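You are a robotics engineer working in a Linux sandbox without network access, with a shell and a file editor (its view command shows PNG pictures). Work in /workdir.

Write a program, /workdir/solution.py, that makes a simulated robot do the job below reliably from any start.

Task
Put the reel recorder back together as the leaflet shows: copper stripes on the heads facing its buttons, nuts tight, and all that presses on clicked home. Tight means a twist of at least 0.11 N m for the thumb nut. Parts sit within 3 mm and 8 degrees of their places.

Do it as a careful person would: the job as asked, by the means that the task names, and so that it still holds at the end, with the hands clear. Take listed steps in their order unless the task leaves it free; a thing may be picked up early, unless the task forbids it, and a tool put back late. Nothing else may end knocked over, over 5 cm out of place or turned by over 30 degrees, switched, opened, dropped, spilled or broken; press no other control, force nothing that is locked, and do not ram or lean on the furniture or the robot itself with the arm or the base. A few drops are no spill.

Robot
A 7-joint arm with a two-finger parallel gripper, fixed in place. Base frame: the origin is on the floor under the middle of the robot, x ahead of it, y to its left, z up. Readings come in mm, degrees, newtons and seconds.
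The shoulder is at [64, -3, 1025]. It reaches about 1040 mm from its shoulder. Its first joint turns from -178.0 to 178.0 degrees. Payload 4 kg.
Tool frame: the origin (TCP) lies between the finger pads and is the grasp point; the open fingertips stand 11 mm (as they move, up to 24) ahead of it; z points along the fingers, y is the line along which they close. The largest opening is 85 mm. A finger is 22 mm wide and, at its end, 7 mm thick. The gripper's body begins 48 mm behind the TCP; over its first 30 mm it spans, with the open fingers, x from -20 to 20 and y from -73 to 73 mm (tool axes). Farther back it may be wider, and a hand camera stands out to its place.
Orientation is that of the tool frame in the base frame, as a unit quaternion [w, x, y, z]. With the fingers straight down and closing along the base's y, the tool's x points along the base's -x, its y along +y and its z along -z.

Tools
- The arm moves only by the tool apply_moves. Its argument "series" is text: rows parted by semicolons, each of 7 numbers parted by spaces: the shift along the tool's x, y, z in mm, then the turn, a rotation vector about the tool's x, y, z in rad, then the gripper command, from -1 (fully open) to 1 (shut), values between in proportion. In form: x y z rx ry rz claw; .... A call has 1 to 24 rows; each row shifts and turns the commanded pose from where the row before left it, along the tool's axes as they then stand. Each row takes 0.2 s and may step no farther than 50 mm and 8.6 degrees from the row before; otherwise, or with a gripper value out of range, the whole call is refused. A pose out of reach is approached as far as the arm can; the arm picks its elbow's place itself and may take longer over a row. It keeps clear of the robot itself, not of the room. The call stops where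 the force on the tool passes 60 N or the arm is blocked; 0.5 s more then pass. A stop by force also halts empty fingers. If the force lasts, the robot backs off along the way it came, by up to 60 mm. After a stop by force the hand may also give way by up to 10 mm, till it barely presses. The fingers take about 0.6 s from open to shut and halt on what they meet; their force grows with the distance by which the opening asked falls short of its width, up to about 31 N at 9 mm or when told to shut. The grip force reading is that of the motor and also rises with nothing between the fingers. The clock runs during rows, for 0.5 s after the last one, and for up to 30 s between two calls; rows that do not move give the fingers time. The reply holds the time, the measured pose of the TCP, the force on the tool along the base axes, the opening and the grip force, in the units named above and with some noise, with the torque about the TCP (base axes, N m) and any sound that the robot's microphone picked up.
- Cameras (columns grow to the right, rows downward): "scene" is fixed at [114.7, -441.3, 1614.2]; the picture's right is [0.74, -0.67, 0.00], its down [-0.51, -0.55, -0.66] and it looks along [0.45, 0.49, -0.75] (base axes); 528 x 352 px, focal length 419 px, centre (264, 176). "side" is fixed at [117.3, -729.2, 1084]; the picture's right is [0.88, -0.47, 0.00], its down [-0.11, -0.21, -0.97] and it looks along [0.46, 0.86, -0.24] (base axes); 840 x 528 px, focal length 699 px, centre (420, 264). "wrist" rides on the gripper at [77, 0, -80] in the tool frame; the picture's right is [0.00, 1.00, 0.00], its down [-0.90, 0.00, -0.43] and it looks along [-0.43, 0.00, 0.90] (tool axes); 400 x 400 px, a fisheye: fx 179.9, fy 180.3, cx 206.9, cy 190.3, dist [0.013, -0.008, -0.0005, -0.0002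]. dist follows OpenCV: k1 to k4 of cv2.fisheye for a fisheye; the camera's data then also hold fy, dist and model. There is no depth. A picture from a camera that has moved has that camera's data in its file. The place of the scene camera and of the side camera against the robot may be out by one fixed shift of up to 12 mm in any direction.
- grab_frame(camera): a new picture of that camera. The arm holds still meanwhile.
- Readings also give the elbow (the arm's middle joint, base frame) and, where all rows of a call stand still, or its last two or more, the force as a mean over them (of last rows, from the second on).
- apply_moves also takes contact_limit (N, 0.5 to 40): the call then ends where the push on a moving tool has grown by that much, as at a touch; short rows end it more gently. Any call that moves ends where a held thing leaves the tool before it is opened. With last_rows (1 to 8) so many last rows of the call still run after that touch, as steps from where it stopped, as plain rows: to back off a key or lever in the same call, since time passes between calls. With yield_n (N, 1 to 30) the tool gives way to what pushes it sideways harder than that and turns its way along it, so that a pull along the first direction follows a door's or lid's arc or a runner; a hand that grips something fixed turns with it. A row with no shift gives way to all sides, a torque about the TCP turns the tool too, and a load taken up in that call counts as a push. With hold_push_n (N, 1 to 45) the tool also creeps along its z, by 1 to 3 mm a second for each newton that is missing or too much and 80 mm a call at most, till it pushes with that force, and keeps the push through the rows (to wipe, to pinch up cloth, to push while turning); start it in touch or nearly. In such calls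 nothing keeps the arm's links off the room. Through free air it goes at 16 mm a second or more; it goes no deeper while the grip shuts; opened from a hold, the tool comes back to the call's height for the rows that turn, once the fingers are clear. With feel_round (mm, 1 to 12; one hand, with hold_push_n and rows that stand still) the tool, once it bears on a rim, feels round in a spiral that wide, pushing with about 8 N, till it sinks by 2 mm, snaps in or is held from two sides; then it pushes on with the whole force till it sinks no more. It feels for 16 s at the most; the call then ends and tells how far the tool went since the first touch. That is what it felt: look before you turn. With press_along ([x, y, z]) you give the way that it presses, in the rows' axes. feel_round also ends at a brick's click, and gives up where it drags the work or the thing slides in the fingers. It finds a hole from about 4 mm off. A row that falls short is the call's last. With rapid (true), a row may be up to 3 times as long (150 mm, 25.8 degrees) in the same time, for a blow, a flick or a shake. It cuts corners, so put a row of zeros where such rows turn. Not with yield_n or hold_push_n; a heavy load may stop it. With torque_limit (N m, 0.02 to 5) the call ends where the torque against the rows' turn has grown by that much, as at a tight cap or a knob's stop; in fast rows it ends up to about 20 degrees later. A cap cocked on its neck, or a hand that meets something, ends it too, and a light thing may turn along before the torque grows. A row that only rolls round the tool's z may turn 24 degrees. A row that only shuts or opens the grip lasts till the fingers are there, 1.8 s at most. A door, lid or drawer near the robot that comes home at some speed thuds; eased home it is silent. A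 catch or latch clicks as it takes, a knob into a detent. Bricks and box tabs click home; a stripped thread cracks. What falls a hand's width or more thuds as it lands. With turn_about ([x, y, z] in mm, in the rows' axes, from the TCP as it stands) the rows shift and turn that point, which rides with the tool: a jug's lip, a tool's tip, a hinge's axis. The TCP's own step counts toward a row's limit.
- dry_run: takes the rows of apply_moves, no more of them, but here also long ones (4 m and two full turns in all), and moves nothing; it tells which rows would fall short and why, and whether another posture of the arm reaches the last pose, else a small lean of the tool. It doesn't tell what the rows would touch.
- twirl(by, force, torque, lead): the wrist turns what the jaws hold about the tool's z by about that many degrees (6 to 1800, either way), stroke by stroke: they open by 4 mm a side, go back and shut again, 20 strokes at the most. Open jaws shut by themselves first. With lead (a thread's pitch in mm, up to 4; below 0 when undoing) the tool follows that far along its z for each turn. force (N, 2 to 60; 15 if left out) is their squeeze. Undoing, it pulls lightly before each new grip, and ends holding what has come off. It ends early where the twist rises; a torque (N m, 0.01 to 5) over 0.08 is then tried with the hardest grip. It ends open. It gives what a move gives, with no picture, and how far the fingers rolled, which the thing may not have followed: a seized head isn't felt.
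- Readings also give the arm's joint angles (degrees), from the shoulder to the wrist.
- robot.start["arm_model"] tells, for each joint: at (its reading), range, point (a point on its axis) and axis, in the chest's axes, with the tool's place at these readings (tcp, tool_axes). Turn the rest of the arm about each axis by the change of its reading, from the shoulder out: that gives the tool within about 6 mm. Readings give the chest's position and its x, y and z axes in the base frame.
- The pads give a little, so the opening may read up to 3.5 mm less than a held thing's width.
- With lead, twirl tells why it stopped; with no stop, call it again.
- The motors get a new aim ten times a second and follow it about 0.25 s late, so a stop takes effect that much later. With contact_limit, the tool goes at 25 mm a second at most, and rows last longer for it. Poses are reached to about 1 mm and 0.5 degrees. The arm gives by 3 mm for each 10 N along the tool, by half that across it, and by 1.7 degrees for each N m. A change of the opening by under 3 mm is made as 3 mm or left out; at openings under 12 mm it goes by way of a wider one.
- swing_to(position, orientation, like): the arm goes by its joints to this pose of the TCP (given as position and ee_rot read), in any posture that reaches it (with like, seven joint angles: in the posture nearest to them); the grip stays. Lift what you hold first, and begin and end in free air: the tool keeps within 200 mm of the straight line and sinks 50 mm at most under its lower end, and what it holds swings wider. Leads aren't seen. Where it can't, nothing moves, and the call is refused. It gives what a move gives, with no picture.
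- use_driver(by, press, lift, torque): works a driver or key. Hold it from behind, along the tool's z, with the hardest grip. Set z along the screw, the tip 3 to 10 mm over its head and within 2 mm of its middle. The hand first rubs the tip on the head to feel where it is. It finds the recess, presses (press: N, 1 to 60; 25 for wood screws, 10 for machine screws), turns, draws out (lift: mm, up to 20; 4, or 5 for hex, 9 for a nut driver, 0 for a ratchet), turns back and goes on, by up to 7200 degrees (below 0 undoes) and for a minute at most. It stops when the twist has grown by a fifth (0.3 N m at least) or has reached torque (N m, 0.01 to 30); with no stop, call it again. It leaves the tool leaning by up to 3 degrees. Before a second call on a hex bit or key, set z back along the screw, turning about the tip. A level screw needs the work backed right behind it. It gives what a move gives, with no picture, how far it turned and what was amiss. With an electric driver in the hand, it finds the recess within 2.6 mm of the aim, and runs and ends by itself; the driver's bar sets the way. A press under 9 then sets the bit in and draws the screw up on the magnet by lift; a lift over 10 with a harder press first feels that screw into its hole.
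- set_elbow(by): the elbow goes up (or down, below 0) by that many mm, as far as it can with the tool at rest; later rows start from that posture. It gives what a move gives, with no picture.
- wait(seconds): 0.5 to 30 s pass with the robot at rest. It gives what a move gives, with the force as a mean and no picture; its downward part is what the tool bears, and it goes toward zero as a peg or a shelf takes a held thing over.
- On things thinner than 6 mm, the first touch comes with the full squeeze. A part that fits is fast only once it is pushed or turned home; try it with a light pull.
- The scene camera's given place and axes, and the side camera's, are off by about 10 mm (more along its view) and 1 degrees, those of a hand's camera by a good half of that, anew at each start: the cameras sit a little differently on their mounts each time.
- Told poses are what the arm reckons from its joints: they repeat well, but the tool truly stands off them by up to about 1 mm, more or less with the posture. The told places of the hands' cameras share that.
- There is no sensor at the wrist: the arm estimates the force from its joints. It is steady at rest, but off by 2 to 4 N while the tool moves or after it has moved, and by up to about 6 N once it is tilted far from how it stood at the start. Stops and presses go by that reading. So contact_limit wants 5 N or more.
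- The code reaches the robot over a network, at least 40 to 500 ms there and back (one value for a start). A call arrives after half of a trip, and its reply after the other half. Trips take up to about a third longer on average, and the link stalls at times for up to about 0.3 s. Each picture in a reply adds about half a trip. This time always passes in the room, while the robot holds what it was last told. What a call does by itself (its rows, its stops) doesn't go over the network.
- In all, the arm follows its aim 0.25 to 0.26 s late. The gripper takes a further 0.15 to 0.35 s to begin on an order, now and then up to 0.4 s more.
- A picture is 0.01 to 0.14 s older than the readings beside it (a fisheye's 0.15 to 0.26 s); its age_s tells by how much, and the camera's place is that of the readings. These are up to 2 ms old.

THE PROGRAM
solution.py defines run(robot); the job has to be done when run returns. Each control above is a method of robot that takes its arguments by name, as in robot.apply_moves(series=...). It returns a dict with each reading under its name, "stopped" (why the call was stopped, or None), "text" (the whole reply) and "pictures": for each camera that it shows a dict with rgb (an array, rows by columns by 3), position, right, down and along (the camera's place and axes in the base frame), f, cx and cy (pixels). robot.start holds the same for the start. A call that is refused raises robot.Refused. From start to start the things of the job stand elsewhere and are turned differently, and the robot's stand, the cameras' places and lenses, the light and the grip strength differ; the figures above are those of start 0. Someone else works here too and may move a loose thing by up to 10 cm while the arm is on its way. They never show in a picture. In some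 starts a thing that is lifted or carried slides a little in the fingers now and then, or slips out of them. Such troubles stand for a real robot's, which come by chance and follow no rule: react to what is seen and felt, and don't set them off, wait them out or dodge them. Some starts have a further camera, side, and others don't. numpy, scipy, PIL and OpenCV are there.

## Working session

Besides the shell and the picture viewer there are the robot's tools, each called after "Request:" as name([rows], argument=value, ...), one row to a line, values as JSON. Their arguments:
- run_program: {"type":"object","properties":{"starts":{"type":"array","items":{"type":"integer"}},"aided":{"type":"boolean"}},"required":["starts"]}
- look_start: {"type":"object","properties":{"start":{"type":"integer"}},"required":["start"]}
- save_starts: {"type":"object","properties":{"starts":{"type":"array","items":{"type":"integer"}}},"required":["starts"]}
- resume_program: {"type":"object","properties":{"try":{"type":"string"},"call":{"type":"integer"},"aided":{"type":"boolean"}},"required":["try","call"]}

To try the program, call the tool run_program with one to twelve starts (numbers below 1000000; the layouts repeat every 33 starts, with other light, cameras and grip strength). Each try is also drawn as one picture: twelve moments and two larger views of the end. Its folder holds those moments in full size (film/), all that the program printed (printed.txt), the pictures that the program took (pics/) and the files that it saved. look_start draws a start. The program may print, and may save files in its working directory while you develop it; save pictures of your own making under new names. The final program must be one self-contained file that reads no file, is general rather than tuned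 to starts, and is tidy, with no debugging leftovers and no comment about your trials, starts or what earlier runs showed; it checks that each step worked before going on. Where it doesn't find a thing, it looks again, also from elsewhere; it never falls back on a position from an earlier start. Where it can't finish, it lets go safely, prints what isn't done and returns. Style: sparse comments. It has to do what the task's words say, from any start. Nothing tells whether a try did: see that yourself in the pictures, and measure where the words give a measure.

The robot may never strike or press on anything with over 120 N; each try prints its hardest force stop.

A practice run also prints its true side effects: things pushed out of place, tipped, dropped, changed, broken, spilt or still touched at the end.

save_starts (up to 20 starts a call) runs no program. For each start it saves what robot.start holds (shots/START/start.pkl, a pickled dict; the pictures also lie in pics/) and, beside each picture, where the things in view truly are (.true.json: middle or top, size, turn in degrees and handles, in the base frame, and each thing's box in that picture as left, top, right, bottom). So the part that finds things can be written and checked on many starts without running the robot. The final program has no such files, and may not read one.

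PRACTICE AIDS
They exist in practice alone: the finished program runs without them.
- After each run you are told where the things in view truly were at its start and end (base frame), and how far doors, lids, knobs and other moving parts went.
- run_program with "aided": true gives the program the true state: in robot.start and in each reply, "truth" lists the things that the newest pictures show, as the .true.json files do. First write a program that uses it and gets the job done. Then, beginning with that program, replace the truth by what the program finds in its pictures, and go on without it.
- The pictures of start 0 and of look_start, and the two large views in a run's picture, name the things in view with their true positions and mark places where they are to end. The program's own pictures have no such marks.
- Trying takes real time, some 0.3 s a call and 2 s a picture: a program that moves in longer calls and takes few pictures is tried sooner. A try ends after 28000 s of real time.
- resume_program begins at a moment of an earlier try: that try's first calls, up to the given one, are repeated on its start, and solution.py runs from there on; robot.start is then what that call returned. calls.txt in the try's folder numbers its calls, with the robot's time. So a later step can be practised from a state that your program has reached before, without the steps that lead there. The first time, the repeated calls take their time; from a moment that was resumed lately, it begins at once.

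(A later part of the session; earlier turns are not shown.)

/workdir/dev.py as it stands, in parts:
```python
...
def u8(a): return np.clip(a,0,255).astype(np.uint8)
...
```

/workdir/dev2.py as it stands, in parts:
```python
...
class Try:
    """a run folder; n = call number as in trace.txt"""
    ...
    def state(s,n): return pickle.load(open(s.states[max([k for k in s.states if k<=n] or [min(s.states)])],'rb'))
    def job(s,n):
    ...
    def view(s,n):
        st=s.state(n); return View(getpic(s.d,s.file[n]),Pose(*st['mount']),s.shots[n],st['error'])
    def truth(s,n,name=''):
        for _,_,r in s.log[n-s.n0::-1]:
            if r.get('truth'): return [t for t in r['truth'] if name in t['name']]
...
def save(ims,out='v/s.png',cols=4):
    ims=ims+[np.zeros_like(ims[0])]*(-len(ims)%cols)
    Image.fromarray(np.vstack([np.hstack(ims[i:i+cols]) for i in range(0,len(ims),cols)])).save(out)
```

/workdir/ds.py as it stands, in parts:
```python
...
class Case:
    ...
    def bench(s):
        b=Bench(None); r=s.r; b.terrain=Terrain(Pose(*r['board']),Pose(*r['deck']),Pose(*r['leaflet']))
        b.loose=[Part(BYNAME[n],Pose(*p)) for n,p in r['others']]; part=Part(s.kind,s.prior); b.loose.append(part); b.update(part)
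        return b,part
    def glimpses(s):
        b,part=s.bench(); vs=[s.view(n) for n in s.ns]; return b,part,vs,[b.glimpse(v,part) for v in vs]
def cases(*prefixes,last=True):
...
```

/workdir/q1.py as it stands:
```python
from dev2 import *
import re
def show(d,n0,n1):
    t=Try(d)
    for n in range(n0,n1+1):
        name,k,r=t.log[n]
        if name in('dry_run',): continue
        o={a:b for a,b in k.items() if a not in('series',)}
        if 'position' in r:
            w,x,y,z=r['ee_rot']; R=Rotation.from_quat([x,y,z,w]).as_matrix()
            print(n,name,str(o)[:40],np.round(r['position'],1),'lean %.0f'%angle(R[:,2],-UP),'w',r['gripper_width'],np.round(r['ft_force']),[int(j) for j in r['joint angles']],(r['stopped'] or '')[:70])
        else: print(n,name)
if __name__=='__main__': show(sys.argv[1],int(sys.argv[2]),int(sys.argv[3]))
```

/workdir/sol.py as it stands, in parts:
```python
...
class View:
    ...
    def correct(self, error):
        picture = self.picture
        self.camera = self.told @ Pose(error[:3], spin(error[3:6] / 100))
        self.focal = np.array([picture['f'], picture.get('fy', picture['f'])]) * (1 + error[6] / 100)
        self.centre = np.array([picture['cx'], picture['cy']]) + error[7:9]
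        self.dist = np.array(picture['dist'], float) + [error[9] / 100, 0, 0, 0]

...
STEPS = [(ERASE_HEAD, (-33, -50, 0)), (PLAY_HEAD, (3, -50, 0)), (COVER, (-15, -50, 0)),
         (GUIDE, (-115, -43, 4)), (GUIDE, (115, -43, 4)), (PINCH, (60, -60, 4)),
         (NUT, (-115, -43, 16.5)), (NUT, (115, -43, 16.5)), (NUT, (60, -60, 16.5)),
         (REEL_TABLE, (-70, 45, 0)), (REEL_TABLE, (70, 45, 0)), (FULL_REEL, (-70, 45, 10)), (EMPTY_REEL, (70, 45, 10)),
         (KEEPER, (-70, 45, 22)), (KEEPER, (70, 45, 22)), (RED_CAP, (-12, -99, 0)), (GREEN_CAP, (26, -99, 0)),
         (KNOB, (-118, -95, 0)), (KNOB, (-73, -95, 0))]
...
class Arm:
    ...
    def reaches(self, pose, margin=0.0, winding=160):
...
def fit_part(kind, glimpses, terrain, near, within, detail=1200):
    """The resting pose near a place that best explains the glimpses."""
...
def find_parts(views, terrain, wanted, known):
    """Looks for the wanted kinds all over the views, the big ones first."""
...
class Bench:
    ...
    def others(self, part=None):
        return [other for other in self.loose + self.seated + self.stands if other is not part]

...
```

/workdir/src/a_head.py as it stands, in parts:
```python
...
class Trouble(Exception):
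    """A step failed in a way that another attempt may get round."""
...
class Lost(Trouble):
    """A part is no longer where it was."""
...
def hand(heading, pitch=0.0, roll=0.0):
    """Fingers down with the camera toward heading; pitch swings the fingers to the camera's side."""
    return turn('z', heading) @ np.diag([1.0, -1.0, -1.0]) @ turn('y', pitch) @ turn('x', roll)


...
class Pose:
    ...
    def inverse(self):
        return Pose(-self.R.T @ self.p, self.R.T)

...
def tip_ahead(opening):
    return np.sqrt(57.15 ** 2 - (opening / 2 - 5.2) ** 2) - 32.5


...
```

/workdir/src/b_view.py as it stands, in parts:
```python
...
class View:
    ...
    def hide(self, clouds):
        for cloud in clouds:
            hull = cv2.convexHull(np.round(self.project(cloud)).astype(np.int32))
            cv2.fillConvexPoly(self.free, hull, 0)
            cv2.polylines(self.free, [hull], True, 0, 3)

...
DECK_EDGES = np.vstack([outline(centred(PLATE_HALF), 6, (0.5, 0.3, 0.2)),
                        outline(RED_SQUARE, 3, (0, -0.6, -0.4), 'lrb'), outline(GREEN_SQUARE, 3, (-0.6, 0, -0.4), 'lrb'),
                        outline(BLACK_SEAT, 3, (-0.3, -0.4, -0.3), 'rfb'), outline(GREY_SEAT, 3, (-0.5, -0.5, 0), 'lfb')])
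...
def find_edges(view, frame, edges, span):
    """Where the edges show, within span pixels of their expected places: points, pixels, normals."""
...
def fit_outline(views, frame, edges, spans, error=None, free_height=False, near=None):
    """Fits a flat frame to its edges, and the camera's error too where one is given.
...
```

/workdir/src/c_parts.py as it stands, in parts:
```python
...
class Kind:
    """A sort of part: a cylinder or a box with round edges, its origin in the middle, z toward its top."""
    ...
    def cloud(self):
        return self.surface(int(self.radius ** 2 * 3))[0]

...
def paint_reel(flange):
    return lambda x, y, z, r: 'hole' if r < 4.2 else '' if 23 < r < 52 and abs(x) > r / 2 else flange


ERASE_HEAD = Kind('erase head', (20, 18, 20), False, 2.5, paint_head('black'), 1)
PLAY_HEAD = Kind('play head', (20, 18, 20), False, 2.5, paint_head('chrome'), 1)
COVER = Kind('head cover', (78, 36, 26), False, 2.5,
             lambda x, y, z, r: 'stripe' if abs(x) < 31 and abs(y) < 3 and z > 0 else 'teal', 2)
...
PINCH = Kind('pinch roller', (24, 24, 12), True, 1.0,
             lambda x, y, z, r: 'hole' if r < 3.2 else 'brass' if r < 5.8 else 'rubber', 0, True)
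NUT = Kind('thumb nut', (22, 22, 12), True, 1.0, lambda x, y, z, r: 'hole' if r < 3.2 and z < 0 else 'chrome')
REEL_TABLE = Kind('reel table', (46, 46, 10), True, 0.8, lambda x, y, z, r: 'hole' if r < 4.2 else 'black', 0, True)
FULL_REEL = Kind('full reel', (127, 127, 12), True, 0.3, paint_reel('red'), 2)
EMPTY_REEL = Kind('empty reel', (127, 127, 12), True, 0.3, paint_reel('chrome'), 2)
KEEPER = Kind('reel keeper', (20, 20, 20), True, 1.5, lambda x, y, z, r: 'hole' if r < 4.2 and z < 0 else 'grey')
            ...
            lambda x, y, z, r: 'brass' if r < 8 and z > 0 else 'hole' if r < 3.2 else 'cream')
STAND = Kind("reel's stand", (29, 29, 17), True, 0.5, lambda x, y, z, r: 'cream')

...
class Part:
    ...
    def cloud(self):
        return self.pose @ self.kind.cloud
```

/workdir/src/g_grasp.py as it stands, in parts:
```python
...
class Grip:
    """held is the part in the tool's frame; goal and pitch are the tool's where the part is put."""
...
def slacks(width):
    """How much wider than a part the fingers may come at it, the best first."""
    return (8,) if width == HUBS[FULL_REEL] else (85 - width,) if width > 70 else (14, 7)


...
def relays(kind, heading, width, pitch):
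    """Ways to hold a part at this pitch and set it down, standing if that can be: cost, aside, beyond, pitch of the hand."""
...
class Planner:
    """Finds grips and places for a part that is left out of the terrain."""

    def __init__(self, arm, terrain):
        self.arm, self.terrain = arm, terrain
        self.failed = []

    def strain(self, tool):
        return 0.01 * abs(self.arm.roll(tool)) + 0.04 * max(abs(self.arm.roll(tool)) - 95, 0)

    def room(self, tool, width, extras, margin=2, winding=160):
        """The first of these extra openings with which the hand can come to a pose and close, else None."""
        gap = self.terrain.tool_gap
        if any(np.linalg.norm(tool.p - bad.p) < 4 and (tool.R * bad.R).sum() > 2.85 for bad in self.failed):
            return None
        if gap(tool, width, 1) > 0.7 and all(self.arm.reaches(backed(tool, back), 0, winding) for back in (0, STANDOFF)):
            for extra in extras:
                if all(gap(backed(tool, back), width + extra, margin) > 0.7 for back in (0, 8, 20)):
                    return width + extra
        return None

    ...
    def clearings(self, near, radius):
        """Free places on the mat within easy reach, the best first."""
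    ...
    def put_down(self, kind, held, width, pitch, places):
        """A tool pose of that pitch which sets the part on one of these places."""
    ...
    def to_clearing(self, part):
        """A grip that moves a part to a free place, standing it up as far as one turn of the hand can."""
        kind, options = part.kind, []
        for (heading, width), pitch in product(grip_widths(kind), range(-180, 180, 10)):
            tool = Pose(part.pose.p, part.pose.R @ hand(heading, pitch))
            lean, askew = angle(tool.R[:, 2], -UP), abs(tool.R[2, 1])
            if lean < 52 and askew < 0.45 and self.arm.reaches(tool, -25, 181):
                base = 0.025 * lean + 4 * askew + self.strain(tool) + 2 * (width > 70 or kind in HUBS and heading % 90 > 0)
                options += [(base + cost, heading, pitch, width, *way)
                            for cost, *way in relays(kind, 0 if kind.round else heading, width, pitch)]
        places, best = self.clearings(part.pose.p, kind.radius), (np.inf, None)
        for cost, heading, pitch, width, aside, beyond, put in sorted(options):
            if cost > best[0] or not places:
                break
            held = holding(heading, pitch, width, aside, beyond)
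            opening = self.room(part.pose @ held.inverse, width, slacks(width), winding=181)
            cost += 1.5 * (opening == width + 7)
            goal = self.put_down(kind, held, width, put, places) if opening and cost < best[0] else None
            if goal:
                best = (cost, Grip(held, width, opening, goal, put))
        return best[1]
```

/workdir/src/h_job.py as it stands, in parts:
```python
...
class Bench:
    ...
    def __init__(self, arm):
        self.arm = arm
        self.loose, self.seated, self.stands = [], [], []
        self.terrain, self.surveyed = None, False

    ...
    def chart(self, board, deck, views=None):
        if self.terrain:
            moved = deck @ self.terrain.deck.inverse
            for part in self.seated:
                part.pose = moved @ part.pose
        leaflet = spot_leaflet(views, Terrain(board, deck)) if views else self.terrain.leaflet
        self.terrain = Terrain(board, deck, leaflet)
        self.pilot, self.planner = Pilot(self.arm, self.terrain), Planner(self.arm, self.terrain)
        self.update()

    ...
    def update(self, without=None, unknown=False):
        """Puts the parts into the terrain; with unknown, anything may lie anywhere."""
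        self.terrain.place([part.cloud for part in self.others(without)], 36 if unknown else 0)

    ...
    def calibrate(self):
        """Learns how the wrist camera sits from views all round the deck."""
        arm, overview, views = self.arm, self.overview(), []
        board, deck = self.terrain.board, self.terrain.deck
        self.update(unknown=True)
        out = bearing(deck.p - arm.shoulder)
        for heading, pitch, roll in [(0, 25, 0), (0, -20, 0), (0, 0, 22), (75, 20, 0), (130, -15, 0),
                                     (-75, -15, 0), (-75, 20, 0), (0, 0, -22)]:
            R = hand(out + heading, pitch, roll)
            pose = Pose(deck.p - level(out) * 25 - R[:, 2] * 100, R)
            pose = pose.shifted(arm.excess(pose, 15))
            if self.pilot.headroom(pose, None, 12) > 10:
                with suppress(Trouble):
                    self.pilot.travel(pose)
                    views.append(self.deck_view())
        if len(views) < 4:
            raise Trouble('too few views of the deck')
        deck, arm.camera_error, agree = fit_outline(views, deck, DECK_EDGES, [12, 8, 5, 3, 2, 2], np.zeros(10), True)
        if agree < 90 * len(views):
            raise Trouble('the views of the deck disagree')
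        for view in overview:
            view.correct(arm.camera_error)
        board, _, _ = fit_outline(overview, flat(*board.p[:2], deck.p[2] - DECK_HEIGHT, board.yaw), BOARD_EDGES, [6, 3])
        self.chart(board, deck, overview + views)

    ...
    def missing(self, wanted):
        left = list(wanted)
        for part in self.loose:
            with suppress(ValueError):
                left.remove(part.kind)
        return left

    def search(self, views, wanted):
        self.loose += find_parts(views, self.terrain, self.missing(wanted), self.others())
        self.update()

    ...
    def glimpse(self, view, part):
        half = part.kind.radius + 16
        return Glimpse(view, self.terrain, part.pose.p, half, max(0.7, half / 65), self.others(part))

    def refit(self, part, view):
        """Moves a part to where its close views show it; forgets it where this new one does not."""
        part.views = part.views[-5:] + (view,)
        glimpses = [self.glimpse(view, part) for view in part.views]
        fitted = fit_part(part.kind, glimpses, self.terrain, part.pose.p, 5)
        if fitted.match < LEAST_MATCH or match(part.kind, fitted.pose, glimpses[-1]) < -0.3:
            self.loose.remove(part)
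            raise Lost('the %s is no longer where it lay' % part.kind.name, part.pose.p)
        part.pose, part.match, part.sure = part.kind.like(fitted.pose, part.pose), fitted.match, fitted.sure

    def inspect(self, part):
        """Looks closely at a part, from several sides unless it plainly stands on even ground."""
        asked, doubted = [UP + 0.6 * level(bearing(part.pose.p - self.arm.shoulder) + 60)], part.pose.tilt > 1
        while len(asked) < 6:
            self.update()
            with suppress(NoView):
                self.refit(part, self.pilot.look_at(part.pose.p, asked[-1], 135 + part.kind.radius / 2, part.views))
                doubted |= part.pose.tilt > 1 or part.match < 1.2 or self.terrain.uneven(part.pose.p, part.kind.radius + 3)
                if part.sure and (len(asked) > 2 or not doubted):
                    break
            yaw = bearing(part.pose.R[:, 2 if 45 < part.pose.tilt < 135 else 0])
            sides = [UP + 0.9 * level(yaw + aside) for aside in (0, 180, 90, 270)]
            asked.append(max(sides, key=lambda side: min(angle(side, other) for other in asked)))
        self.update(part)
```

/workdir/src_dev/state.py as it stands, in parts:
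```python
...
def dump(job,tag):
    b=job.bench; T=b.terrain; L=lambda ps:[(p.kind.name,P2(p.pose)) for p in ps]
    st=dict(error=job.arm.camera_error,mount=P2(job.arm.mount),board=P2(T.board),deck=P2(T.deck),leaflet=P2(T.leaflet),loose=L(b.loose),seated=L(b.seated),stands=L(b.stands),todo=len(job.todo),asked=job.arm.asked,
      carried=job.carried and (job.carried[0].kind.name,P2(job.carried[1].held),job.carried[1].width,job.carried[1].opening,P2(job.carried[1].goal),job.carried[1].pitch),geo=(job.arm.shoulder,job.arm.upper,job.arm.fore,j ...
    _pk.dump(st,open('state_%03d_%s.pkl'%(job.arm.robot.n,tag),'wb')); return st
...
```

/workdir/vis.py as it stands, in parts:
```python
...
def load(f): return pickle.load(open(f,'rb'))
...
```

View /workdir/v/s.png

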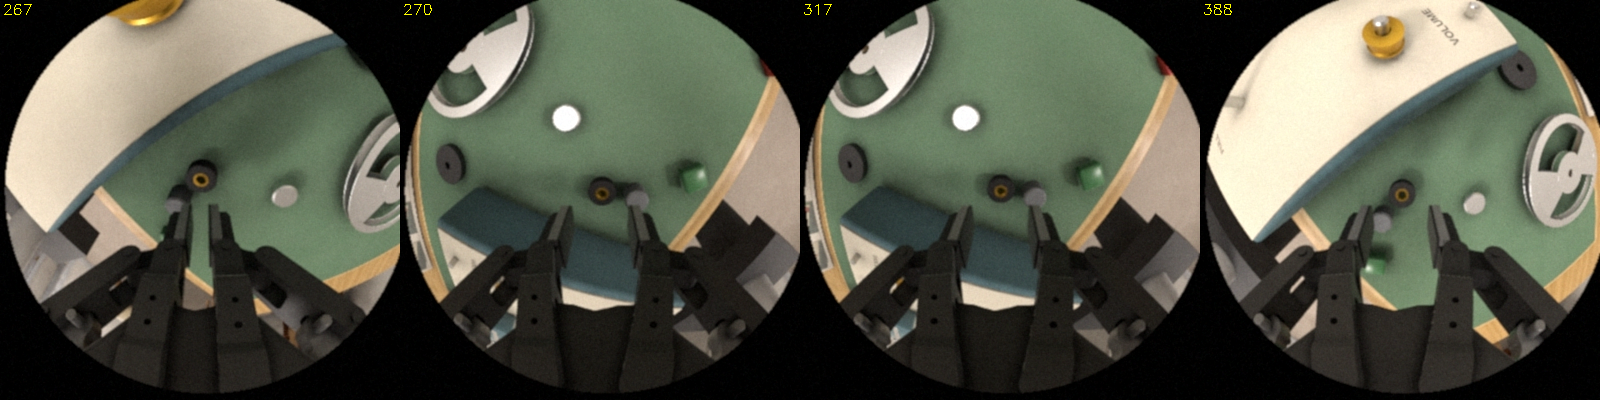

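```bash
cd /workdir && cat > q3.py <<'E'
"""survey results against truth"""
from dev2 import *
TN={'full tape reel':'full reel','empty tape reel':'empty reel','control knob':'knob','red button cap':'red cap','green button cap':'green cap'}
def truths(t,n0,n1):
    return [(TN.get(x['name'],x['name']),np.array(x['middle'])) for x in t.truth(n1) if 'middle' in x]
if __name__=='__main__':
  for d in sorted(glob.glob('runs/%s_start*'%sys.argv[1]),key=lambda d:int(d.split('start')[1])):
    t=Try(d); n=min(t.states); st=t.state(n); T=[]
    for m in range(n,30,-1):
        for x in t.log[m][2].get('truth') or []:
            if 'middle' in x and 'deck' not in x['name'] and all(np.linalg.norm(np.array(x['middle'])-p)>5 for _,p in T): T.append((TN.get(x['name'],x['name']),np.array(x['middle'])))
    bad=[]
    for name,(p,R) in st['loose']:
        nm,q=min(T,key=lambda a:np.linalg.norm(a[1]-p)); dist=np.linalg.norm(q-p)
        if dist>12: bad.append('%s@%s none'%(name,p.round().astype(int).tolist()))
        elif nm!=name: bad.append('%s is %s @%s'%(name,nm,q.astype(int).tolist()))
    print(d[5:],len(st['loose']),len(T),bad)
E
python3 q3.py 023 | cut -c1-250; python3 q1.py 023_start13 132 135;  python3 q1.py 023_start19 277 283
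```

```text
132 apply_moves {} [370.7  -2.8 870.1] lean 0 w 17.9 [ 3. -0. -1.] [-21, 18, -24, 125, 12, 38, 78] 
133 apply_moves {'contact_limit': 7} [370.9  -3.8 858.4] lean 0 w 17.9 [ 1. -1.  0.] [-20, 20, -24, 126, 13, 36, 76] stopped in row 5: the force on the tool changed by as much as was aske
134 apply_moves {'hold_push_n': 30, 'press_along': [-0.0 [370.2  -2.9 848.1] lean 0 w 17.9 [ 1. -2.  0.] [-18, 21, -22, 127, 14, 34, 75] stopped in row 3: the force on the tool passed its limit at 71 N (the 
135 apply_moves {} [370.2  -2.8 848. ] lean 0 w 23.6 [ 1. -2.  0.] [-18, 21, -22, 127, 14, 34, 75] 
277 grab_frame
278 apply_moves {} [391.2 426.  797.9] lean 7 w 36.0 [ 0.  1. -1.] [43, 43, -14, 93, -163, -37, 117] 
279 apply_moves {'contact_limit': 10} [394.2 429.9 768.1] lean 7 w 36.0 [-2. -1. -2.] [39, 48, -21, 93, -151, -35, 108] 
280 apply_moves {} [393.9 429.9 769.1] lean 7 w 17.5 [-2. -1.  0.] [39, 48, -21, 93, -151, -35, 108] 
281 apply_moves {} [393.5 429.7 768.6] lean 7 w 36.0 [-2. -1. -2.] [39, 48, -21, 93, -151, -35, 108] 
282 apply_moves {'contact_limit': 10} [392.5 428.6 780.7] lean 7 w 36.0 [-1. -1. -2.] [38, 47, -22, 93, -151, -37, 108] 
283 apply_moves {} [390.7 426.4 805.5] lean 7 w 36.0 [ 0.  1. -1.] [37, 44, -24, 93, -152, -40, 109] Traceback (most recent call last):
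  File "/workdir/q3.py", line 14, in <module>
    nm,q=min(T,key=lambda a:np.linalg.norm(a[1]-p)); dist=np.linalg.norm(q-p)
         ~~~^^^^^^^^^^^^^^^^^^^^^^^^^^^^^^^^^^^^^^^
ValueError: min() iterable argument is empty
```

```bash
cd /workdir && grep -B14 -A12 "does not go onto" runs/023_start18/trace.txt | cut -c1-140 | head -44; grep -B4 "pick Trouble" runs/023_start20/trace.txt runs/023_start13/trace.txt runs/023_start11/trace.txt -h | cut -c1-140
```

```text
850 hover shift [ 1.1 -0.3] w 46.0
852   touch h 0.7 click False
852   entered True h 0.7 [0.2 0.3] click False F [-3.  1.  2.]
859   proud -0.9 click False
859 == fetch reel keeper real 3534
863   refit 1 reel keeper p[440.2 -88.8 759. ] tilt 0 yaw 65 m 2.14
866   refit 2 reel keeper p[440.1 -89.  759. ] tilt 0 yaw 65 m 2.20
870 picked reel keeper p[440.1 -89.  759. ] tilt 0 yaw 65 m 2.20 w 17.5 held [ 0.   0.  16.7] pitch 0
873 hover shift [-0.8  0.8] w 15.5
875   touch h 9.4 click False
876   entered False h 9.6 [ 0.9 -1.3] click False F [-1.  1.  8.]
879 hover shift [-1.  1.] w 15.5
881   touch h 9.3 click False
882   entered False h 4.6 [7.5 8.3] click False F [-1.  2.  8.]
883 !! fit Trouble it does not go onto its seat
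890 put down at [ 471. -168.  776.]
890 == fetch reel keeper real 3880
893   refit 1 reel keeper p[ 469.7 -167.6  759. ] tilt 0 yaw 90 m 2.20
896   refit 2 reel keeper p[ 469.7 -167.9  759. ] tilt 0 yaw 90 m 2.24
900 picked reel keeper p[ 469.7 -167.9  759. ] tilt 0 yaw 90 m 2.24 w 17.2 held [ 0.   0.  16.7] pitch 0
903 hover shift [-0.8  0.8] w 17.2
905   touch h 14.3 click False
906   entered True h 0.8 [ 0.5 -0.7] click True F [-2.  2.  7.]
909 == fetch reel keeper real 3983
912   refit 1 reel keeper p[514.1 437.1 759. ] tilt 0 yaw -136 m 1.96
915   refit 2 reel keeper p[514.3 436.6 759. ] tilt 0 yaw -136 m 2.06
919 picked reel keeper p[514.3 436.6 759. ] tilt 0 yaw -136 m 2.06 w 17.5 held [ 0.   0.  16.7] pitch 0
518   refit 3 empty reel p[ 584.6 -155.7  767.1] tilt 0 yaw -86 m 2.47 ?
521   refit 4 empty reel p[ 584.6 -155.6  767.1] tilt 0 yaw -90 m 2.48 ?
524   refit 5 empty reel p[ 584.6 -155.8  767.1] tilt 0 yaw -88 m 2.50 ?
527   refit 6 empty reel p[ 584.4 -155.8  767.1] tilt 0 yaw -88 m 2.53 ?
534 !! pick Trouble the grip on the empty reel failed
--
70 search 10 views; missing [] min match 0.78
70 == fetch erase head real 217
74   refit 1 erase head p[357.7 179.9 758.8] tilt 0 yaw 126 m 1.28
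77   refit 2 erase head p[357.6 179.5 758.8] tilt 0 yaw 127 m 1.53
77 !! pick Trouble the erase head lies otherwise than it seemed
--
113   entered True h -0.5 [-0.1 -0.8] click True F [-1. -0. 11.]
116 == fetch head cover real 418
120   refit 1 head cover p[286.4 394.4 762. ] tilt 0 yaw -36 m 2.41
123   refit 2 head cover p[286.2 394.9 762. ] tilt 0 yaw -36 m 2.43
128 !! pick Trouble the grip on the head cover failed
```

```bash
cd /workdir && python3 - <<'E'
from dev2 import *
t=Try('023_start19'); print(t.truth(100)[1:3])
E
python3 q1.py 023_start20 528 534;  python3 q1.py 023_start11 123 128
```

```text
[{'name': 'reel table', 'centre': [786.0, 406.0, 750.0], 'size': [46.0, 44.0, 10.0], 'yaw': 36.0, 'tilt': 14, 'foot_top_z': [738.0, 763.0]}, {'name': 'full tape reel', 'centre': [685.0, 405.0, 767.0], 'size': [127.0, 124.0, 12.0], 'yaw': -90.0, 'tilt': 0, 'foot_top_z': [761.0, 773.0]}]
528 apply_moves {} [ 585.1 -155.8  814.7] lean 0 w 58.7 [-2. -2.  0.] [-23, 46, -12, 82, 11, 52, 10] 
529 apply_moves {'contact_limit': 10} [ 584.1 -155.2  785.1] lean 0 w 58.7 [-2. -3.  2.] [-24, 49, -13, 83, 13, 48, 8] 
530 apply_moves {} [ 584.2 -155.3  785.5] lean 0 w 46.1 [-2. -2.  2.] [-24, 49, -13, 83, 13, 48, 8] 
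531 apply_moves {'contact_limit': 15} [ 583.9 -155.3  800.2] lean 0 w 32.8 [-1. -2.  1.] [-24, 47, -14, 83, 13, 50, 8] stopped in row 4: the held thing left the tool; the commanded pose is 
532 apply_moves {} [ 584.1 -155.3  800.3] lean 0 w 59.8 [-1. -2.  1.] [-24, 47, -14, 83, 13, 50, 8] 
533 apply_moves {'contact_limit': 10} [ 584.1 -155.4  812.2] lean 0 w 59.8 [-1. -1.  1.] [-24, 46, -14, 83, 13, 51, 8] 
534 apply_moves {} [ 583.8 -155.3  837.1] lean 0 w 59.8 [-1. -2. -1.] [-24, 44, -14, 81, 12, 54, 9] 
123 grab_frame
124 apply_moves {} [287.1 394.6 807.5] lean 0 w 50.4 [ 0. -2.  1.] [49, 38, -15, 102, 15, 40, 69] 
125 apply_moves {'contact_limit': 10} [286.9 394.9 796.6] lean 0 w 50.8 [0. 0. 3.] [49, 39, -15, 102, 15, 39, 69] stopped in row 5: the force on the tool changed by as much as was aske
126 apply_moves {} [286.9 394.8 796.7] lean 0 w 50.4 [0. 0. 2.] [49, 39, -15, 103, 15, 39, 69] 
127 apply_moves {'contact_limit': 10} [286.5 394.3 808.4] lean 0 w 50.4 [ 1. -1. -1.] [49, 38, -16, 102, 15, 40, 70] 
128 apply_moves {} [286.1 394.9 833.4] lean 0 w 50.4 [ 1.  0. -1.] [48, 36, -17, 101, 14, 44, 70] 
```

```bash
cd /workdir && sed -i "s/'middle'/'centre'/g" q3.py && python3 q3.py 023 | cut -c1-250; python3 q3.py 019 2>&1| cut -c1-250; python3 - <<'E'
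from dev2 import *
t=Try('023_start11')
for n in (120,123,125,128): print(n,[(x['name'],x['centre']) for x in t.truth(n) if 'centre' in x and np.linalg.norm(np.array(x['centre'])-[286,395,762])<100])
a=[u8(t.view(n).rgb) for n in (120,123)]
t=Try('023_start13'); a+=[u8(t.view(n).rgb) for n in (74,77)]
save(a)
E
```

```text
023_start1 19 15 ['head cover@[334, 428, 762] none', 'red cap@[282, 84, 756] none', 'green cap@[327, 262, 756] none', 'play head@[406, 633, 750] none']
023_start2 19 15 ['head cover@[466, 265, 762] none', 'red cap@[632, -318, 756] none', 'green cap@[522, 66, 756] none', 'play head@[511, 14, 759] none']
023_start8 19 15 ['head cover@[230, 146, 762] none', 'red cap@[297, -436, 756] none', 'green cap@[274, -41, 756] none', 'play head@[367, 262, 759] none']
023_start11 19 15 ['head cover@[286, 396, 762] none', 'green cap@[353, -452, 756] none', 'red cap@[301, -480, 751] none', 'play head@[404, 388, 759] none']
023_start13 19 15 ['head cover@[365, 237, 762] none', 'red cap@[423, -373, 756] none', 'green cap@[227, 96, 756] none', 'play head@[314, 298, 759] none']
023_start15 19 15 ['head cover@[432, 315, 762] none', 'red cap@[400, -228, 756] none', 'green cap@[323, -173, 756] none', 'erase head@[279, 264, 750] none', 'play head@[490, 620, 750] none']
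023_start16 19 15 ['head cover@[334, 560, 761] none', 'red cap@[444, -301, 756] none', 'green cap@[360, -152, 756] none', 'play head@[296, 215, 750] none']
023_start17 19 15 ['head cover@[240, 619, 762] none', 'red cap@[237, -64, 756] none', 'green cap@[285, -250, 756] none', 'play head@[424, 598, 759] none']
023_start18 19 17 ['head cover@[413, 428, 762] none', 'red cap@[376, -282, 756] none', 'green cap@[399, -127, 756] none', 'play head@[536, 546, 759] none']
023_start19 19 15 ['head cover@[519, 533, 762] none', 'green cap@[455, 63, 756] none', 'red cap@[403, 6, 753] none', 'thumb nut is reel keeper @[398, 432, 750]', 'play head@[553, 587, 759] none', 'reel keeper is thumb nut @[430, -111, 755]']
023_start20 19 15 ['head cover@[471, 407, 762] none', 'red cap@[313, -21, 756] none', 'green cap@[472, -157, 756] none', 'play head@[381, 308, 759] none']
023_start21 19 15 ['head cover@[400, 567, 760] none', 'red cap@[418, -202, 756] none', 'green cap@[390, -99, 756] none', 'play head@[346, 382, 759] none']
019_start0 19 15 ['head cover@[491, 623, 759] none', 'red cap@[472, -207, 756] none', 'green cap@[432, -135, 756] none', 'play head@[426, 222, 759] none']
019_start1 19 15 ['head cover@[334, 428, 762] none', 'red cap@[281, 85, 756] none', 'green cap@[327, 261, 756] none', 'play head@[406, 633, 750] none']
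019_start2 19 15 ['head cover@[466, 264, 762] none', 'red cap@[632, -318, 756] none', 'green cap@[521, 66, 756] none', 'play head@[511, 14, 759] none']
019_start3 19 15 ['head cover@[278, 316, 762] none', 'red cap@[306, -197, 756] none', 'green cap@[358, -355, 752] none', 'play head@[364, 444, 759] none']
019_start4 19 15 ['head cover@[542, 496, 762] none', 'green cap@[478, -370, 752] none', 'red cap@[516, -75, 756] none', 'play head@[469, 516, 759] none']
019_start6 19 15 ['head cover@[316, 253, 762] none', 'red cap@[333, -416, 756] none', 'green cap@[242, -190, 756] none', 'play head@[310, 384, 759] none']
019_start7 19 15 ['head cover@[387, 335, 762] none', 'red cap@[197, -256, 751] none', 'green cap@[234, 33, 756] none', 'play head@[373, 431, 759] none']
019_start8 19 15 ['head cover@[230, 147, 762] none', 'red cap@[297, -436, 756] none', 'green cap@[273, -41, 756] none', 'play head@[367, 261, 759] none']
019_start9 19 16 ['head cover@[453, 235, 762] none', 'red cap@[383, 33, 756] none', 'green cap@[572, -424, 752] none']
019_start10 19 15 ['head cover@[278, 296, 762] none', 'red cap@[423, -342, 756] none', 'green cap@[228, -247, 756] none', 'play head@[394, 333, 759] none']
019_start11 19 15 ['head cover@[285, 396, 762] none', 'green cap@[352, -452, 756] none', 'red cap@[301, -480, 752] none', 'play head@[404, 387, 759] none']
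019_start12 19 15 ['head cover@[399, 445, 761] none', 'red cap@[346, -191, 755] none', 'green cap@[345, -82, 755] none', 'play head@[475, 425, 758] none']
120 [('reel keeper', [275.0, 476.0, 750.0]), ('thumb nut', [338.0, 472.0, 746.0])]
123 [('reel keeper', [275.0, 476.0, 750.0]), ('thumb nut', [338.0, 472.0, 746.0])]
125 [('reel keeper', [275.0, 476.0, 750.0]), ('thumb nut', [338.0, 472.0, 746.0])]
128 [('reel keeper', [275.0, 476.0, 750.0]), ('thumb nut', [338.0, 472.0, 746.0])]
```

View /workdir/v/s.png

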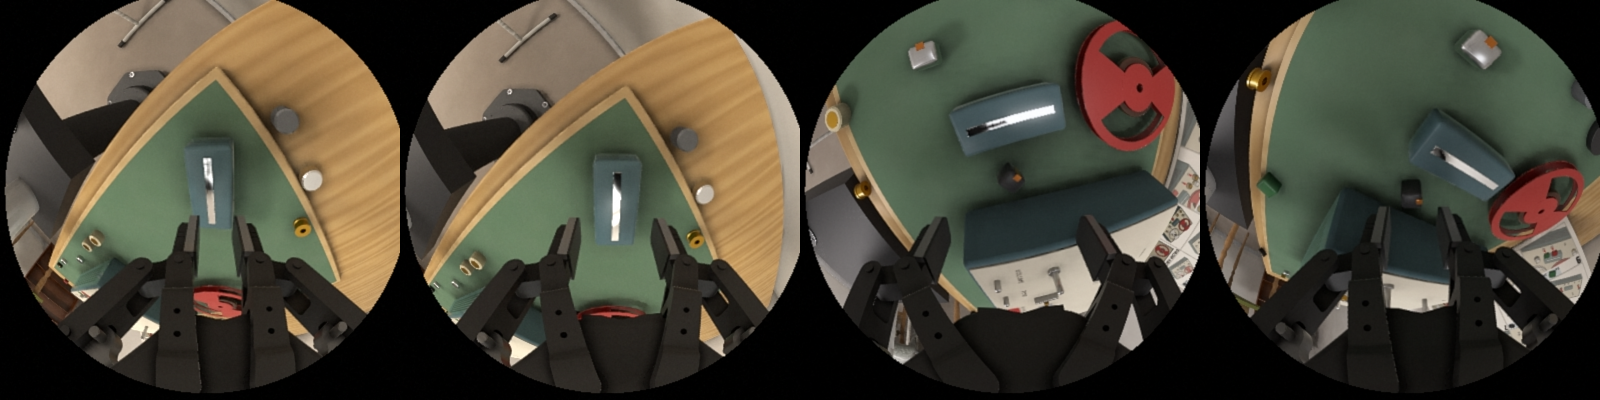

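```bash
cd /workdir && cat ds.py; sed -n '/^def fit_outline/,/^def spot_board/p' src/b_view.py | head -75; sed -n 1,40p src/a_head.py
```

```text
"""dataset of close inspections from refits.pkl"""
from dev2 import *
TN={'full reel':'full tape reel','empty reel':'empty tape reel','knob':'control knob','red cap':'red button','green cap':'green button'}
class Case:
    def __init__(s,T,r):
        s.T,s.r,s.kind,s.ns=T,r,BYNAME[r['kind']],r['ns']; s.prior=Pose(*r['prior']); s.id='%s:%d'%(T.d[5:].replace('_start','/'),s.ns[-1])
        best=None
        for n in s.ns:
            for _,_,q in T.log[n-T.n0:n-T.n0+1]:
                for t in q.get('truth') or []:
                    if TN.get(s.kind.name,s.kind.name).split()[0] in t['name'] and s.kind.name.split()[-1] in t['name']:
                        d=np.linalg.norm(t['centre']-s.prior.p)
                        if d<25 and (best is None or d<=best[0]+1): best=(d,t)
        s.truth=best and best[1]
    def view(s,n):
        v=View(getpic(s.T.d,s.T.file[n]),Pose(*s.r['mount']),s.T.shots[n],s.r['error']); v.n=n; return v
    def bench(s):
        b=Bench(None); r=s.r; b.terrain=Terrain(Pose(*r['board']),Pose(*r['deck']),Pose(*r['leaflet']))
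        b.loose=[Part(BYNAME[n],Pose(*p)) for n,p in r['others']]; part=Part(s.kind,s.prior); b.loose.append(part); b.update(part)
        return b,part
    def glimpses(s):
        b,part=s.bench(); vs=[s.view(n) for n in s.ns]; return b,part,vs,[b.glimpse(v,part) for v in vs]
def cases(*prefixes,last=True):
    out=[]
    for pre in prefixes:
      for d in sorted(glob.glob('runs/%s*'%pre)):
        if not os.path.exists(d+'/refits.pkl') or not os.path.exists(d+'/log.pkl'): continue
        T=Try(d); f=open(d+'/refits.pkl','rb'); R=[]
        while True:
            try: R.append(pickle.load(f))
            except EOFError: break
        for i,r in enumerate(R):
            if last and i+1<len(R) and r['ns'][-1] in R[i+1]['ns']: continue
            out.append(Case(T,r))
    return out
def fit_outline(views, frame, edges, spans, error=None, free_height=False, near=None):
    """Fits a flat frame to its edges, and the camera's error too where one is given.

    With near, the frame is only nudged to suit the edges round that place in it.
    Returns the frame, the error and the number of edge points that agree."""
    x = np.r_[frame.p, frame.yaw, np.zeros(10) if error is None else error]
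    free = np.array([True, True, free_height, True] + [error is not None] * 10)
    loose = [1e3] * 4 if near is None else [1, 1, 1, 0.1]
    slack = np.array(loose + [6, 6, 12, 1.5, 1.5, 1.5, 1, 2, 2, 1])[free]
    prior = np.r_[x[:4], np.zeros(10)][free]

    def apply(values):
        x[free] = values
        if error is not None:
            for view in views:
                view.correct(x[4:])
        return flat(*x[:4])

    def misfit(values, found):
        now = apply(values)
        return [((view.project(now @ local) - pixels) * normal).sum(1)
                for view, (local, pixels, normal) in zip(views, found)]

    for span in spans:
        found = [find_edges(view, flat(*x[:4]), edges, span) for view in views]
        local = np.vstack([f[0] for f in found])
        weight = 1 if near is None else 1 / np.hypot(1, np.linalg.norm(local[:, :2] - near, axis=1) / 100)
        values = least_squares(lambda v: np.r_[np.concatenate(misfit(v, found)) * weight, (v - prior) / slack],
                               x[free], loss='cauchy', f_scale=max(0.25, span / 8)).x
        agree = int((abs(np.concatenate(misfit(values, found))) < 0.7).sum())
    return flat(*x[:4]), x[4:].copy(), agree


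def overhead(views, frame, half, step):
    """The views merged into one picture of a plane."""
    grid = plan_grid(frame, half, step)
    total, weight = 0.0, 1e-6
    for view in views:
        rgb, free = view.lookup(grid)
        total, weight = total + rgb * free[..., None], weight + free[..., None]
    return (total / weight).astype(np.float32)


def match_pattern(image, paint, half, step, yaws):
    """The best place of a painted pattern in an overhead picture: score, x, y (from its middle), yaw."""
    best = (-np.inf, 0, 0, 0)
    for yaw in yaws:
        grid = plan_grid(flat(0, 0, 0, -yaw), (half, half), step)
        pattern = paint(grid[..., 0], grid[..., 1]).astype(np.float32)
        _, score, _, (column, row) = cv2.minMaxLoc(cv2.matchTemplate(image, pattern, cv2.TM_CCORR))
        offset = (np.array(pattern.shape[:2]) - image.shape[:2]) / 2 + (row, column)
        best = max(best, (score, offset[1] * step, offset[0] * step, yaw))
    return best


def inside(x, y, box, margin=0.0):
    return (x > box[0] - margin) & (x < box[1] + margin) & (y > box[2] - margin) & (y < box[3] + margin)


def paint_board(x, y):
    green = inside(x, y, centred(MAT_HALF))
    return np.where(green, 1.0, -3.0 * inside(x, y, centred(MAT_HALF), 25))


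def paint_deck(x, y):
    plate = inside(x, y, centred(PLATE_HALF))
    red, green = inside(x, y, RED_SQUARE), inside(x, y, GREEN_SQUARE)
    cream = np.where(plate & ~red & ~green, 1.0, -3.0 * inside(x, y, centred(PLATE_HALF), 12))
    return np.dstack([cream, 12.0 * (red * 1.0 - green)])


def spot_board(views, middle):
"""Reassembles the reel recorder in the leaflet's order, guided by the wrist camera and by touch."""
import re
from contextlib import suppress
from dataclasses import dataclass
from functools import lru_cache, partial
from itertools import product

import cv2
import numpy as np
from scipy import ndimage
from scipy.optimize import least_squares, linear_sum_assignment
from scipy.spatial.transform import Rotation

UP = np.array([0.0, 0.0, 1.0])


class Trouble(Exception):
    """A step failed in a way that another attempt may get round."""


class NoView(Trouble):
    """The camera cannot be brought to see a place."""


class Lost(Trouble):
    """A part is no longer where it was."""

    def __init__(self, reason, place):
        super().__init__(reason)
        self.place = place


# ---------------------------------------------------------------- geometry

def turn(axis, degrees):
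    return Rotation.from_euler(axis, degrees, degrees=True).as_matrix()


def spin(vector):
    return Rotation.from_rotvec(vector).as_matrix()
```

```bash
cd /workdir && cat > t21.py <<'E'
"""identity test: close views of each small part against all small kinds"""
from ds import *
import time
small=[k for k in dict.fromkeys(k for k,_ in STEPS) if k.radius<20]
part_i=int(sys.argv[2]); out=[]
C=[c for c in cases(sys.argv[1]) if c.kind in small]
for c in C[part_i::2]:
    if len(c.ns)>1: c.ns=c.ns[:-1]   # without the last look before the pick
    b,part,vs,G=c.glimpses(); t=time.time()
    F={k.name:fit_part(k,G,b.terrain,c.prior.p,5,600) for k in small}
    own=F.pop(c.kind.name); r=max(F.values(),key=lambda f:f.score)
    out.append((c.id,c.kind.name,len(c.ns),own.score,own.match,own.pose.tilt,r.kind.name,r.score,r.match,r.pose.tilt,time.time()-t))
pickle.dump(out,open('v/t21_%d.pkl'%part_i,'wb'))
E
(timeout 570 python3 t21.py 023_start1 0 & timeout 570 python3 t21.py 023_start1 1; wait); python3 - <<'E'
import pickle,collections,numpy as np
o=pickle.load(open('/workdir/v/t21_0.pkl','rb'))+pickle.load(open('/workdir/v/t21_1.pkl','rb'))
print(len(o),np.mean([x[-1] for x in o]))
D=collections.defaultdict(list)
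for x in o: D[x[1],x[6]].append(x[7]/x[3])
for k,v in sorted(D.items()): print(k,len(v),np.round([min(v),np.median(v),max(v)],2))
for x in o:
    if x[7]>0.93*x[3]: print(x[0],x[1],x[2],'%.0f %.2f t%.0f'%x[3:6],x[6],'%.0f %.2f t%.0f'%x[7:10])
E
```

```text
148 1.4668419876614132
('erase head', 'pinch roller') 6 [0.54 0.64 0.9 ]
('erase head', 'reel keeper') 5 [0.56 0.66 0.78]
('green cap', 'thumb nut') 10 [0.07 0.14 0.17]
('guide roller', 'erase head') 1 [1.14 1.14 1.14]
('guide roller', 'play head') 3 [0.17 0.2  0.21]
('guide roller', 'thumb nut') 12 [-0.07  0.13  0.22]
('knob', 'guide roller') 2 [0.12 0.12 0.12]
('knob', 'play head') 12 [0.25 0.38 0.45]
('knob', 'thumb nut') 5 [0.09 0.1  0.18]
('pinch roller', 'erase head') 16 [0.54 0.65 0.79]
('play head', 'thumb nut') 14 [0.78 0.87 0.97]
('red cap', 'play head') 11 [0.07 0.14 0.17]
('red cap', 'thumb nut') 2 [0.05 0.06 0.06]
('reel keeper', 'erase head') 3 [0.72 0.75 0.8 ]
('reel keeper', 'play head') 5 [0.68 0.83 0.87]
('reel keeper', 'thumb nut') 8 [0.7  0.73 0.75]
('thumb nut', 'play head') 28 [0.55 0.87 0.9 ]
('thumb nut', 'reel keeper') 5 [1.16 1.17 1.19]
023/13:171 guide roller 3 1663 1.37 t90 erase head 1897 1.28 t92
023/17:98 play head 1 1298 1.59 t0 thumb nut 1227 1.82 t0
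023/18:164 play head 1 1263 1.40 t0 thumb nut 1189 1.56 t0
023/19:117 play head 1 1379 1.41 t0 thumb nut 1317 1.59 t0
023/19:277 thumb nut 3 3667 1.84 t16 reel keeper 4239 1.97 t0
023/19:320 thumb nut 3 3179 1.81 t17 reel keeper 3770 1.99 t0
023/19:362 thumb nut 3 3169 1.79 t16 reel keeper 3713 1.95 t0
023/11:102 play head 1 1231 1.35 t0 thumb nut 1196 1.61 t0
023/16:114 play head 1 1131 1.24 t0 thumb nut 1074 1.48 t0
023/19:101 play head 1 1188 1.69 t0 thumb nut 1109 1.86 t0
023/19:301 thumb nut 3 3659 1.82 t15 reel keeper 4368 2.03 t0
023/19:341 thumb nut 3 3173 1.79 t17 reel keeper 3707 1.95 t0
```

```bash
cd /workdir && sed -n '/^def find_edges/,/^def fit_outline/p' src/b_view.py | head -30; cat > t22.py <<'E'
from dev2 import *
for d,lo,hi in [('023_start8',786,819),('023_start8',2,40),('023_start18',324,358),('023_start15',2,38),('023_start2',2,38)]:
    t=Try(d); j=t.job(max(lo,min(t.states))); ns=[n for n in t.shots if lo<=n<=hi][3:11]; V=[t.view(n) for n in ns]
    if lo>10:
        for v in V: v.hide([p.cloud for p in j.bench.others()])
    deck,err,agree=fit_outline(V,j.bench.terrain.deck,DECK_EDGES,[12,8,5,3,2,2],np.zeros(10),True)
    found=sum(len(find_edges(v,deck,DECK_EDGES,2)[0]) for v in V)
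    print(d,len(V),agree,found,(deck.p-j.bench.terrain.deck.p).round(1),(err-j.arm.camera_error).round(1))
E
python3 t22.py
```

```text
def find_edges(view, frame, edges, span):
    """Where the edges show, within span pixels of their expected places: points, pixels, normals."""
    local = np.c_[edges[:, :2], np.zeros(len(edges))]
    outward = np.c_[edges[:, 2:4], np.zeros(len(edges))]
    start = view.project(frame @ local)
    along = unit(view.project(frame @ (local + np.cross(outward, UP))) - start)
    normal = along[:, ::-1] * [1, -1]
    normal *= np.sign(((view.project(frame @ (local + outward)) - start) * normal).sum(1))[:, None]
    steps = np.arange(-span - 1, span + 1.01, 0.25)
    pixels = start[:, None] + steps[None, :, None] * normal[:, None]
    profile = (sample(view.rgb, pixels) * edges[:, None, 4:]).sum(2)
    fall = -ndimage.gaussian_filter1d(profile, 3, axis=1, order=1, mode='nearest')
    best = fall.argmax(1).clip(1, len(steps) - 2)
    a, b, c = [fall[np.arange(len(edges)), best + i] for i in (-1, 0, 1)]
    offset = steps[best] + 0.125 * (a - c) / np.minimum(a - 2 * b + c, -1e-6)
    good = (abs(offset) < span) & (b > 0.7) & (sample(view.free, pixels).min(1) > 0.5)
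    return local[good], (start + offset[:, None] * normal)[good], normal[good]


def fit_outline(views, frame, edges, spans, error=None, free_height=False, near=None):
023_start8 8 549 557 [ 0.1 -0.1 -0.7] [-0.2  0.2 -0.2 -0.2 -0.1  0.   0.2 -0.2  0.6  0.1]
023_start8 8 1673 1750 [ 0.  -0.  -0.1] [ 0.  -0.1 -0.1  0.1  0.1  0.   0.1  0.3 -0.2 -0. ]
023_start18 8 1084 1116 [-0.2  0.2 -0.3] [-0.2 -0.7  0.7  0.2  0.4 -0.  -0.1  0.5 -0.8 -0.3]
023_start15 8 1759 1856 [-0.   0.   0.1] [ 0.1 -0.   0.  -0.  -0.   0.  -0.1 -0.   0.   0. ]
023_start2 8 1650 1728 [-0.  0. -0.] [ 0.   0.  -0.1 -0.1  0.  -0.   0.   0.1  0.2  0.1]
```

```bash
cd /workdir && cp -r src src_bak023 && python3 - <<'E'
import re
def sub(f,a,b,n=1):
    s=open(f).read(); assert s.count(a)>=1,(f,a); open(f,'w').write(s.replace(a,b,n))
c='src/c_parts.py'
sub(c,"paint_reel('red'), 2)","paint_reel('red'), 2, True)")
sub(c,"paint_reel('chrome'), 2)","paint_reel('chrome'), 2, True)")
sub(c,"(78, 36, 26)","(80, 36, 26)")
sub(c,"STAND = Kind(","""LOOK_ALIKES = (ERASE_HEAD, PLAY_HEAD, PINCH, NUT, KEEPER)
STAND = Kind(""")

h='src/h_job.py'
sub(h,"""        self.loose, self.seated, self.stands = [], [], []
""","""        self.loose, self.seated, self.stands, self.vanished = [], [], [], []
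        self.bad_grips = []
""")
sub(h,"Planner(self.arm, self.terrain)","Planner(self.arm, self.terrain, self.bad_grips)")
sub(h,"""        deck, arm.camera_error, agree = fit_outline(views, deck, DECK_EDGES, [12, 8, 5, 3, 2, 2], np.zeros(10), True)
        if agree < 90 * len(views):
            raise Trouble('the views of the deck disagree')
        for view in overview:
            view.correct(arm.camera_error)
""","""        deck, error, agree = fit_outline(views, deck, DECK_EDGES, [12, 8, 5, 3, 2, 2], np.zeros(10), True)
        if agree < (40 if self.seated else 90) * len(views):
            raise Trouble('the views of the deck disagree')
        arm.camera_error = error
        for view in overview:
            view.correct(error)
""")
sub(h,"""        self.loose += find_parts(views, self.terrain, self.missing(wanted), self.others())
""","""        # What has vanished twice from one place was never there.
        mirages = [part for part, again in combinations(self.vanished, 2) if np.linalg.norm(part.pose.p - again.pose.p) < 10]
        self.loose += find_parts(views, self.terrain, self.missing(wanted), self.others() + mirages)
""")
sub(h,"""            self.loose.remove(part)
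            raise Lost(""","""            self.loose.remove(part)
            self.vanished.append(Part(part.kind, part.pose))
            raise Lost(""")
sub(h,"""        self.update(part)
""","""        if part.kind in LOOK_ALIKES and part.views:
            self.identify(part)
        self.update(part)

    def identify(self, part):
        \"\"\"Swaps the names of two look-alikes where close views show that they were mixed up.\"\"\"
        doubles = [other for other in self.loose if other.kind in LOOK_ALIKES]
        glimpses = [self.glimpse(view, part) for view in part.views]
        fits = {kind: fit_part(kind, glimpses, self.terrain, part.pose.p, 5, 600) for kind in {other.kind for other in doubles}}
        best = max(fits.values(), key=lambda fitted: fitted.score)
        if best.score > 1.06 * fits[part.kind].score > 0:
            other = min((other for other in doubles if other.kind is best.kind), key=lambda other: other.match)
            other.kind, part.kind, part.pose, part.match = part.kind, best.kind, best.pose, np.inf
            raise Trouble('a %s was taken for a %s' % (part.kind.name, other.kind.name))
""")
sub('src/a_head.py',"from itertools import product","from itertools import combinations, product")

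g='src/g_grasp.py'
sub(g,"""    def __init__(self, arm, terrain):
        self.arm, self.terrain = arm, terrain
        self.failed = []
""","""    def __init__(self, arm, terrain, bad_grips):
        self.arm, self.terrain, self.bad_grips = arm, terrain, bad_grips
""")
sub(g,"for bad in self.failed","for bad in self.bad_grips")
s=open(g).read()
s=s[:s.index("        places, best = self.clearings(part.pose.p, kind.radius)")]
s=s.replace("""                options += [(base + cost, heading, pitch, width, *way)
                            for cost, *way in relays(kind, 0 if kind.round else heading, width, pitch)]
""","""                options += [(base + cost, partial(holding, heading, pitch, width, aside, beyond), width, put)
                            for cost, aside, beyond, put in relays(kind, 0 if kind.round else heading, width, pitch)]
        return self.cheapest(part, options)
""")
s+='''
    def out_of_corner(self, part):
        """Any grip that gets a small part into the open, whichever way it then lies."""
        options, lowest = [], part.cloud[:, 2].min()
        for heading, pitch, aside, over in product(range(0, 360, 15), range(-40, 55, 10), (0, 4, -4, 7, -7), (1.5, 4, 10)):
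            R = hand(heading, pitch)
            width = np.ptp(part.cloud @ R[:, 1])
            tips = np.r_[part.pose.p[:2], lowest + over + 11 * abs(R[2, 0])] - R[:, 0] * [aside, aside, 0]
            tool = Pose(tips - R[:, 2] * tip_ahead(min(width, 85)), R)
            local = tool.inverse @ part.cloud
            share = ((abs(local[:, 0]) < 10.5) & (local[:, 2] < tip_ahead(min(width, 85)))).mean()
            if width < 70 and share > 0.25 and self.arm.reaches(tool, 0, 181):
                options.append((self.strain(tool) + 0.1 * width - 6 * share + 0.1 * abs(aside),
                                partial(tool.inverse.__matmul__, part.pose), width, pitch))
        return self.cheapest(part, options)

    def cheapest(self, part, options):
        places, best = self.clearings(part.pose.p, part.kind.radius), (np.inf, None)
        for cost, held, width, put in sorted(options, key=lambda option: option[0]):
            if cost > best[0] or not places:
                break
            held = held()
            opening = self.room(part.pose @ held.inverse, width, slacks(width), winding=181)
            cost += 1.5 * (opening == width + 7)
            goal = self.put_down(part.kind, held, width, put, places) if opening and cost < best[0] else None
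            if goal:
                best = (cost, Grip(held, width, opening, goal, put))
        return best[1]
'''
open(g,'w').write(s)
E
sed -n '/^class Pose/,/^def flat/p' src/a_head.py; sed -n '/^def hand/,/^$/p' src/a_head.py; cat t20.py
```

```text
class Pose:
    p: np.ndarray
    R: np.ndarray

    def __matmul__(self, other):
        if isinstance(other, Pose):
            return Pose(self.p + self.R @ other.p, self.R @ other.R)
        return np.asarray(other, float) @ self.R.T + self.p

    @property
    def inverse(self):
        return Pose(-self.R.T @ self.p, self.R.T)

    @property
    def yaw(self):
        return bearing(self.R[:, 0])

    @property
    def tilt(self):
        return angle(self.R[:, 2], UP)

    def shifted(self, by):
        return Pose(self.p + by, self.R)


def flat(x, y, z, yaw):
def hand(heading, pitch=0.0, roll=0.0):
    """Fingers down with the camera toward heading; pitch swings the fingers to the camera's side."""
    return turn('z', heading) @ np.diag([1.0, -1.0, -1.0]) @ turn('y', pitch) @ turn('x', roll)

from dev2 import *
T=Try('019_start11'); n=max(T.states); job=T.job(n); b=job.bench; a=job.arm; pl=b.planner
part=min([p for p in b.loose if p.kind is NUT],key=lambda p:np.linalg.norm(p.pose.p-job.seat().p))
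# map of grippable places in the front strip
P0=part.pose; b.loose=[part]
for kind in (NUT,KEEPER):
  part.kind=kind; print(kind.name)
  for x in (290,280,270,266,260,250,235,220):
    row=''
    for y in (0,20,40,60,80,100,130):
        part.pose=flat(x,y,749+kind.half[2],59); b.update(part); t=time.time(); g=pl.to_clearing(part)
        row+=' %4s'%(round(a.roll(g.on(part))) if g else '-')
    print(x,row,'%.1f s'%(time.time()-t))
```

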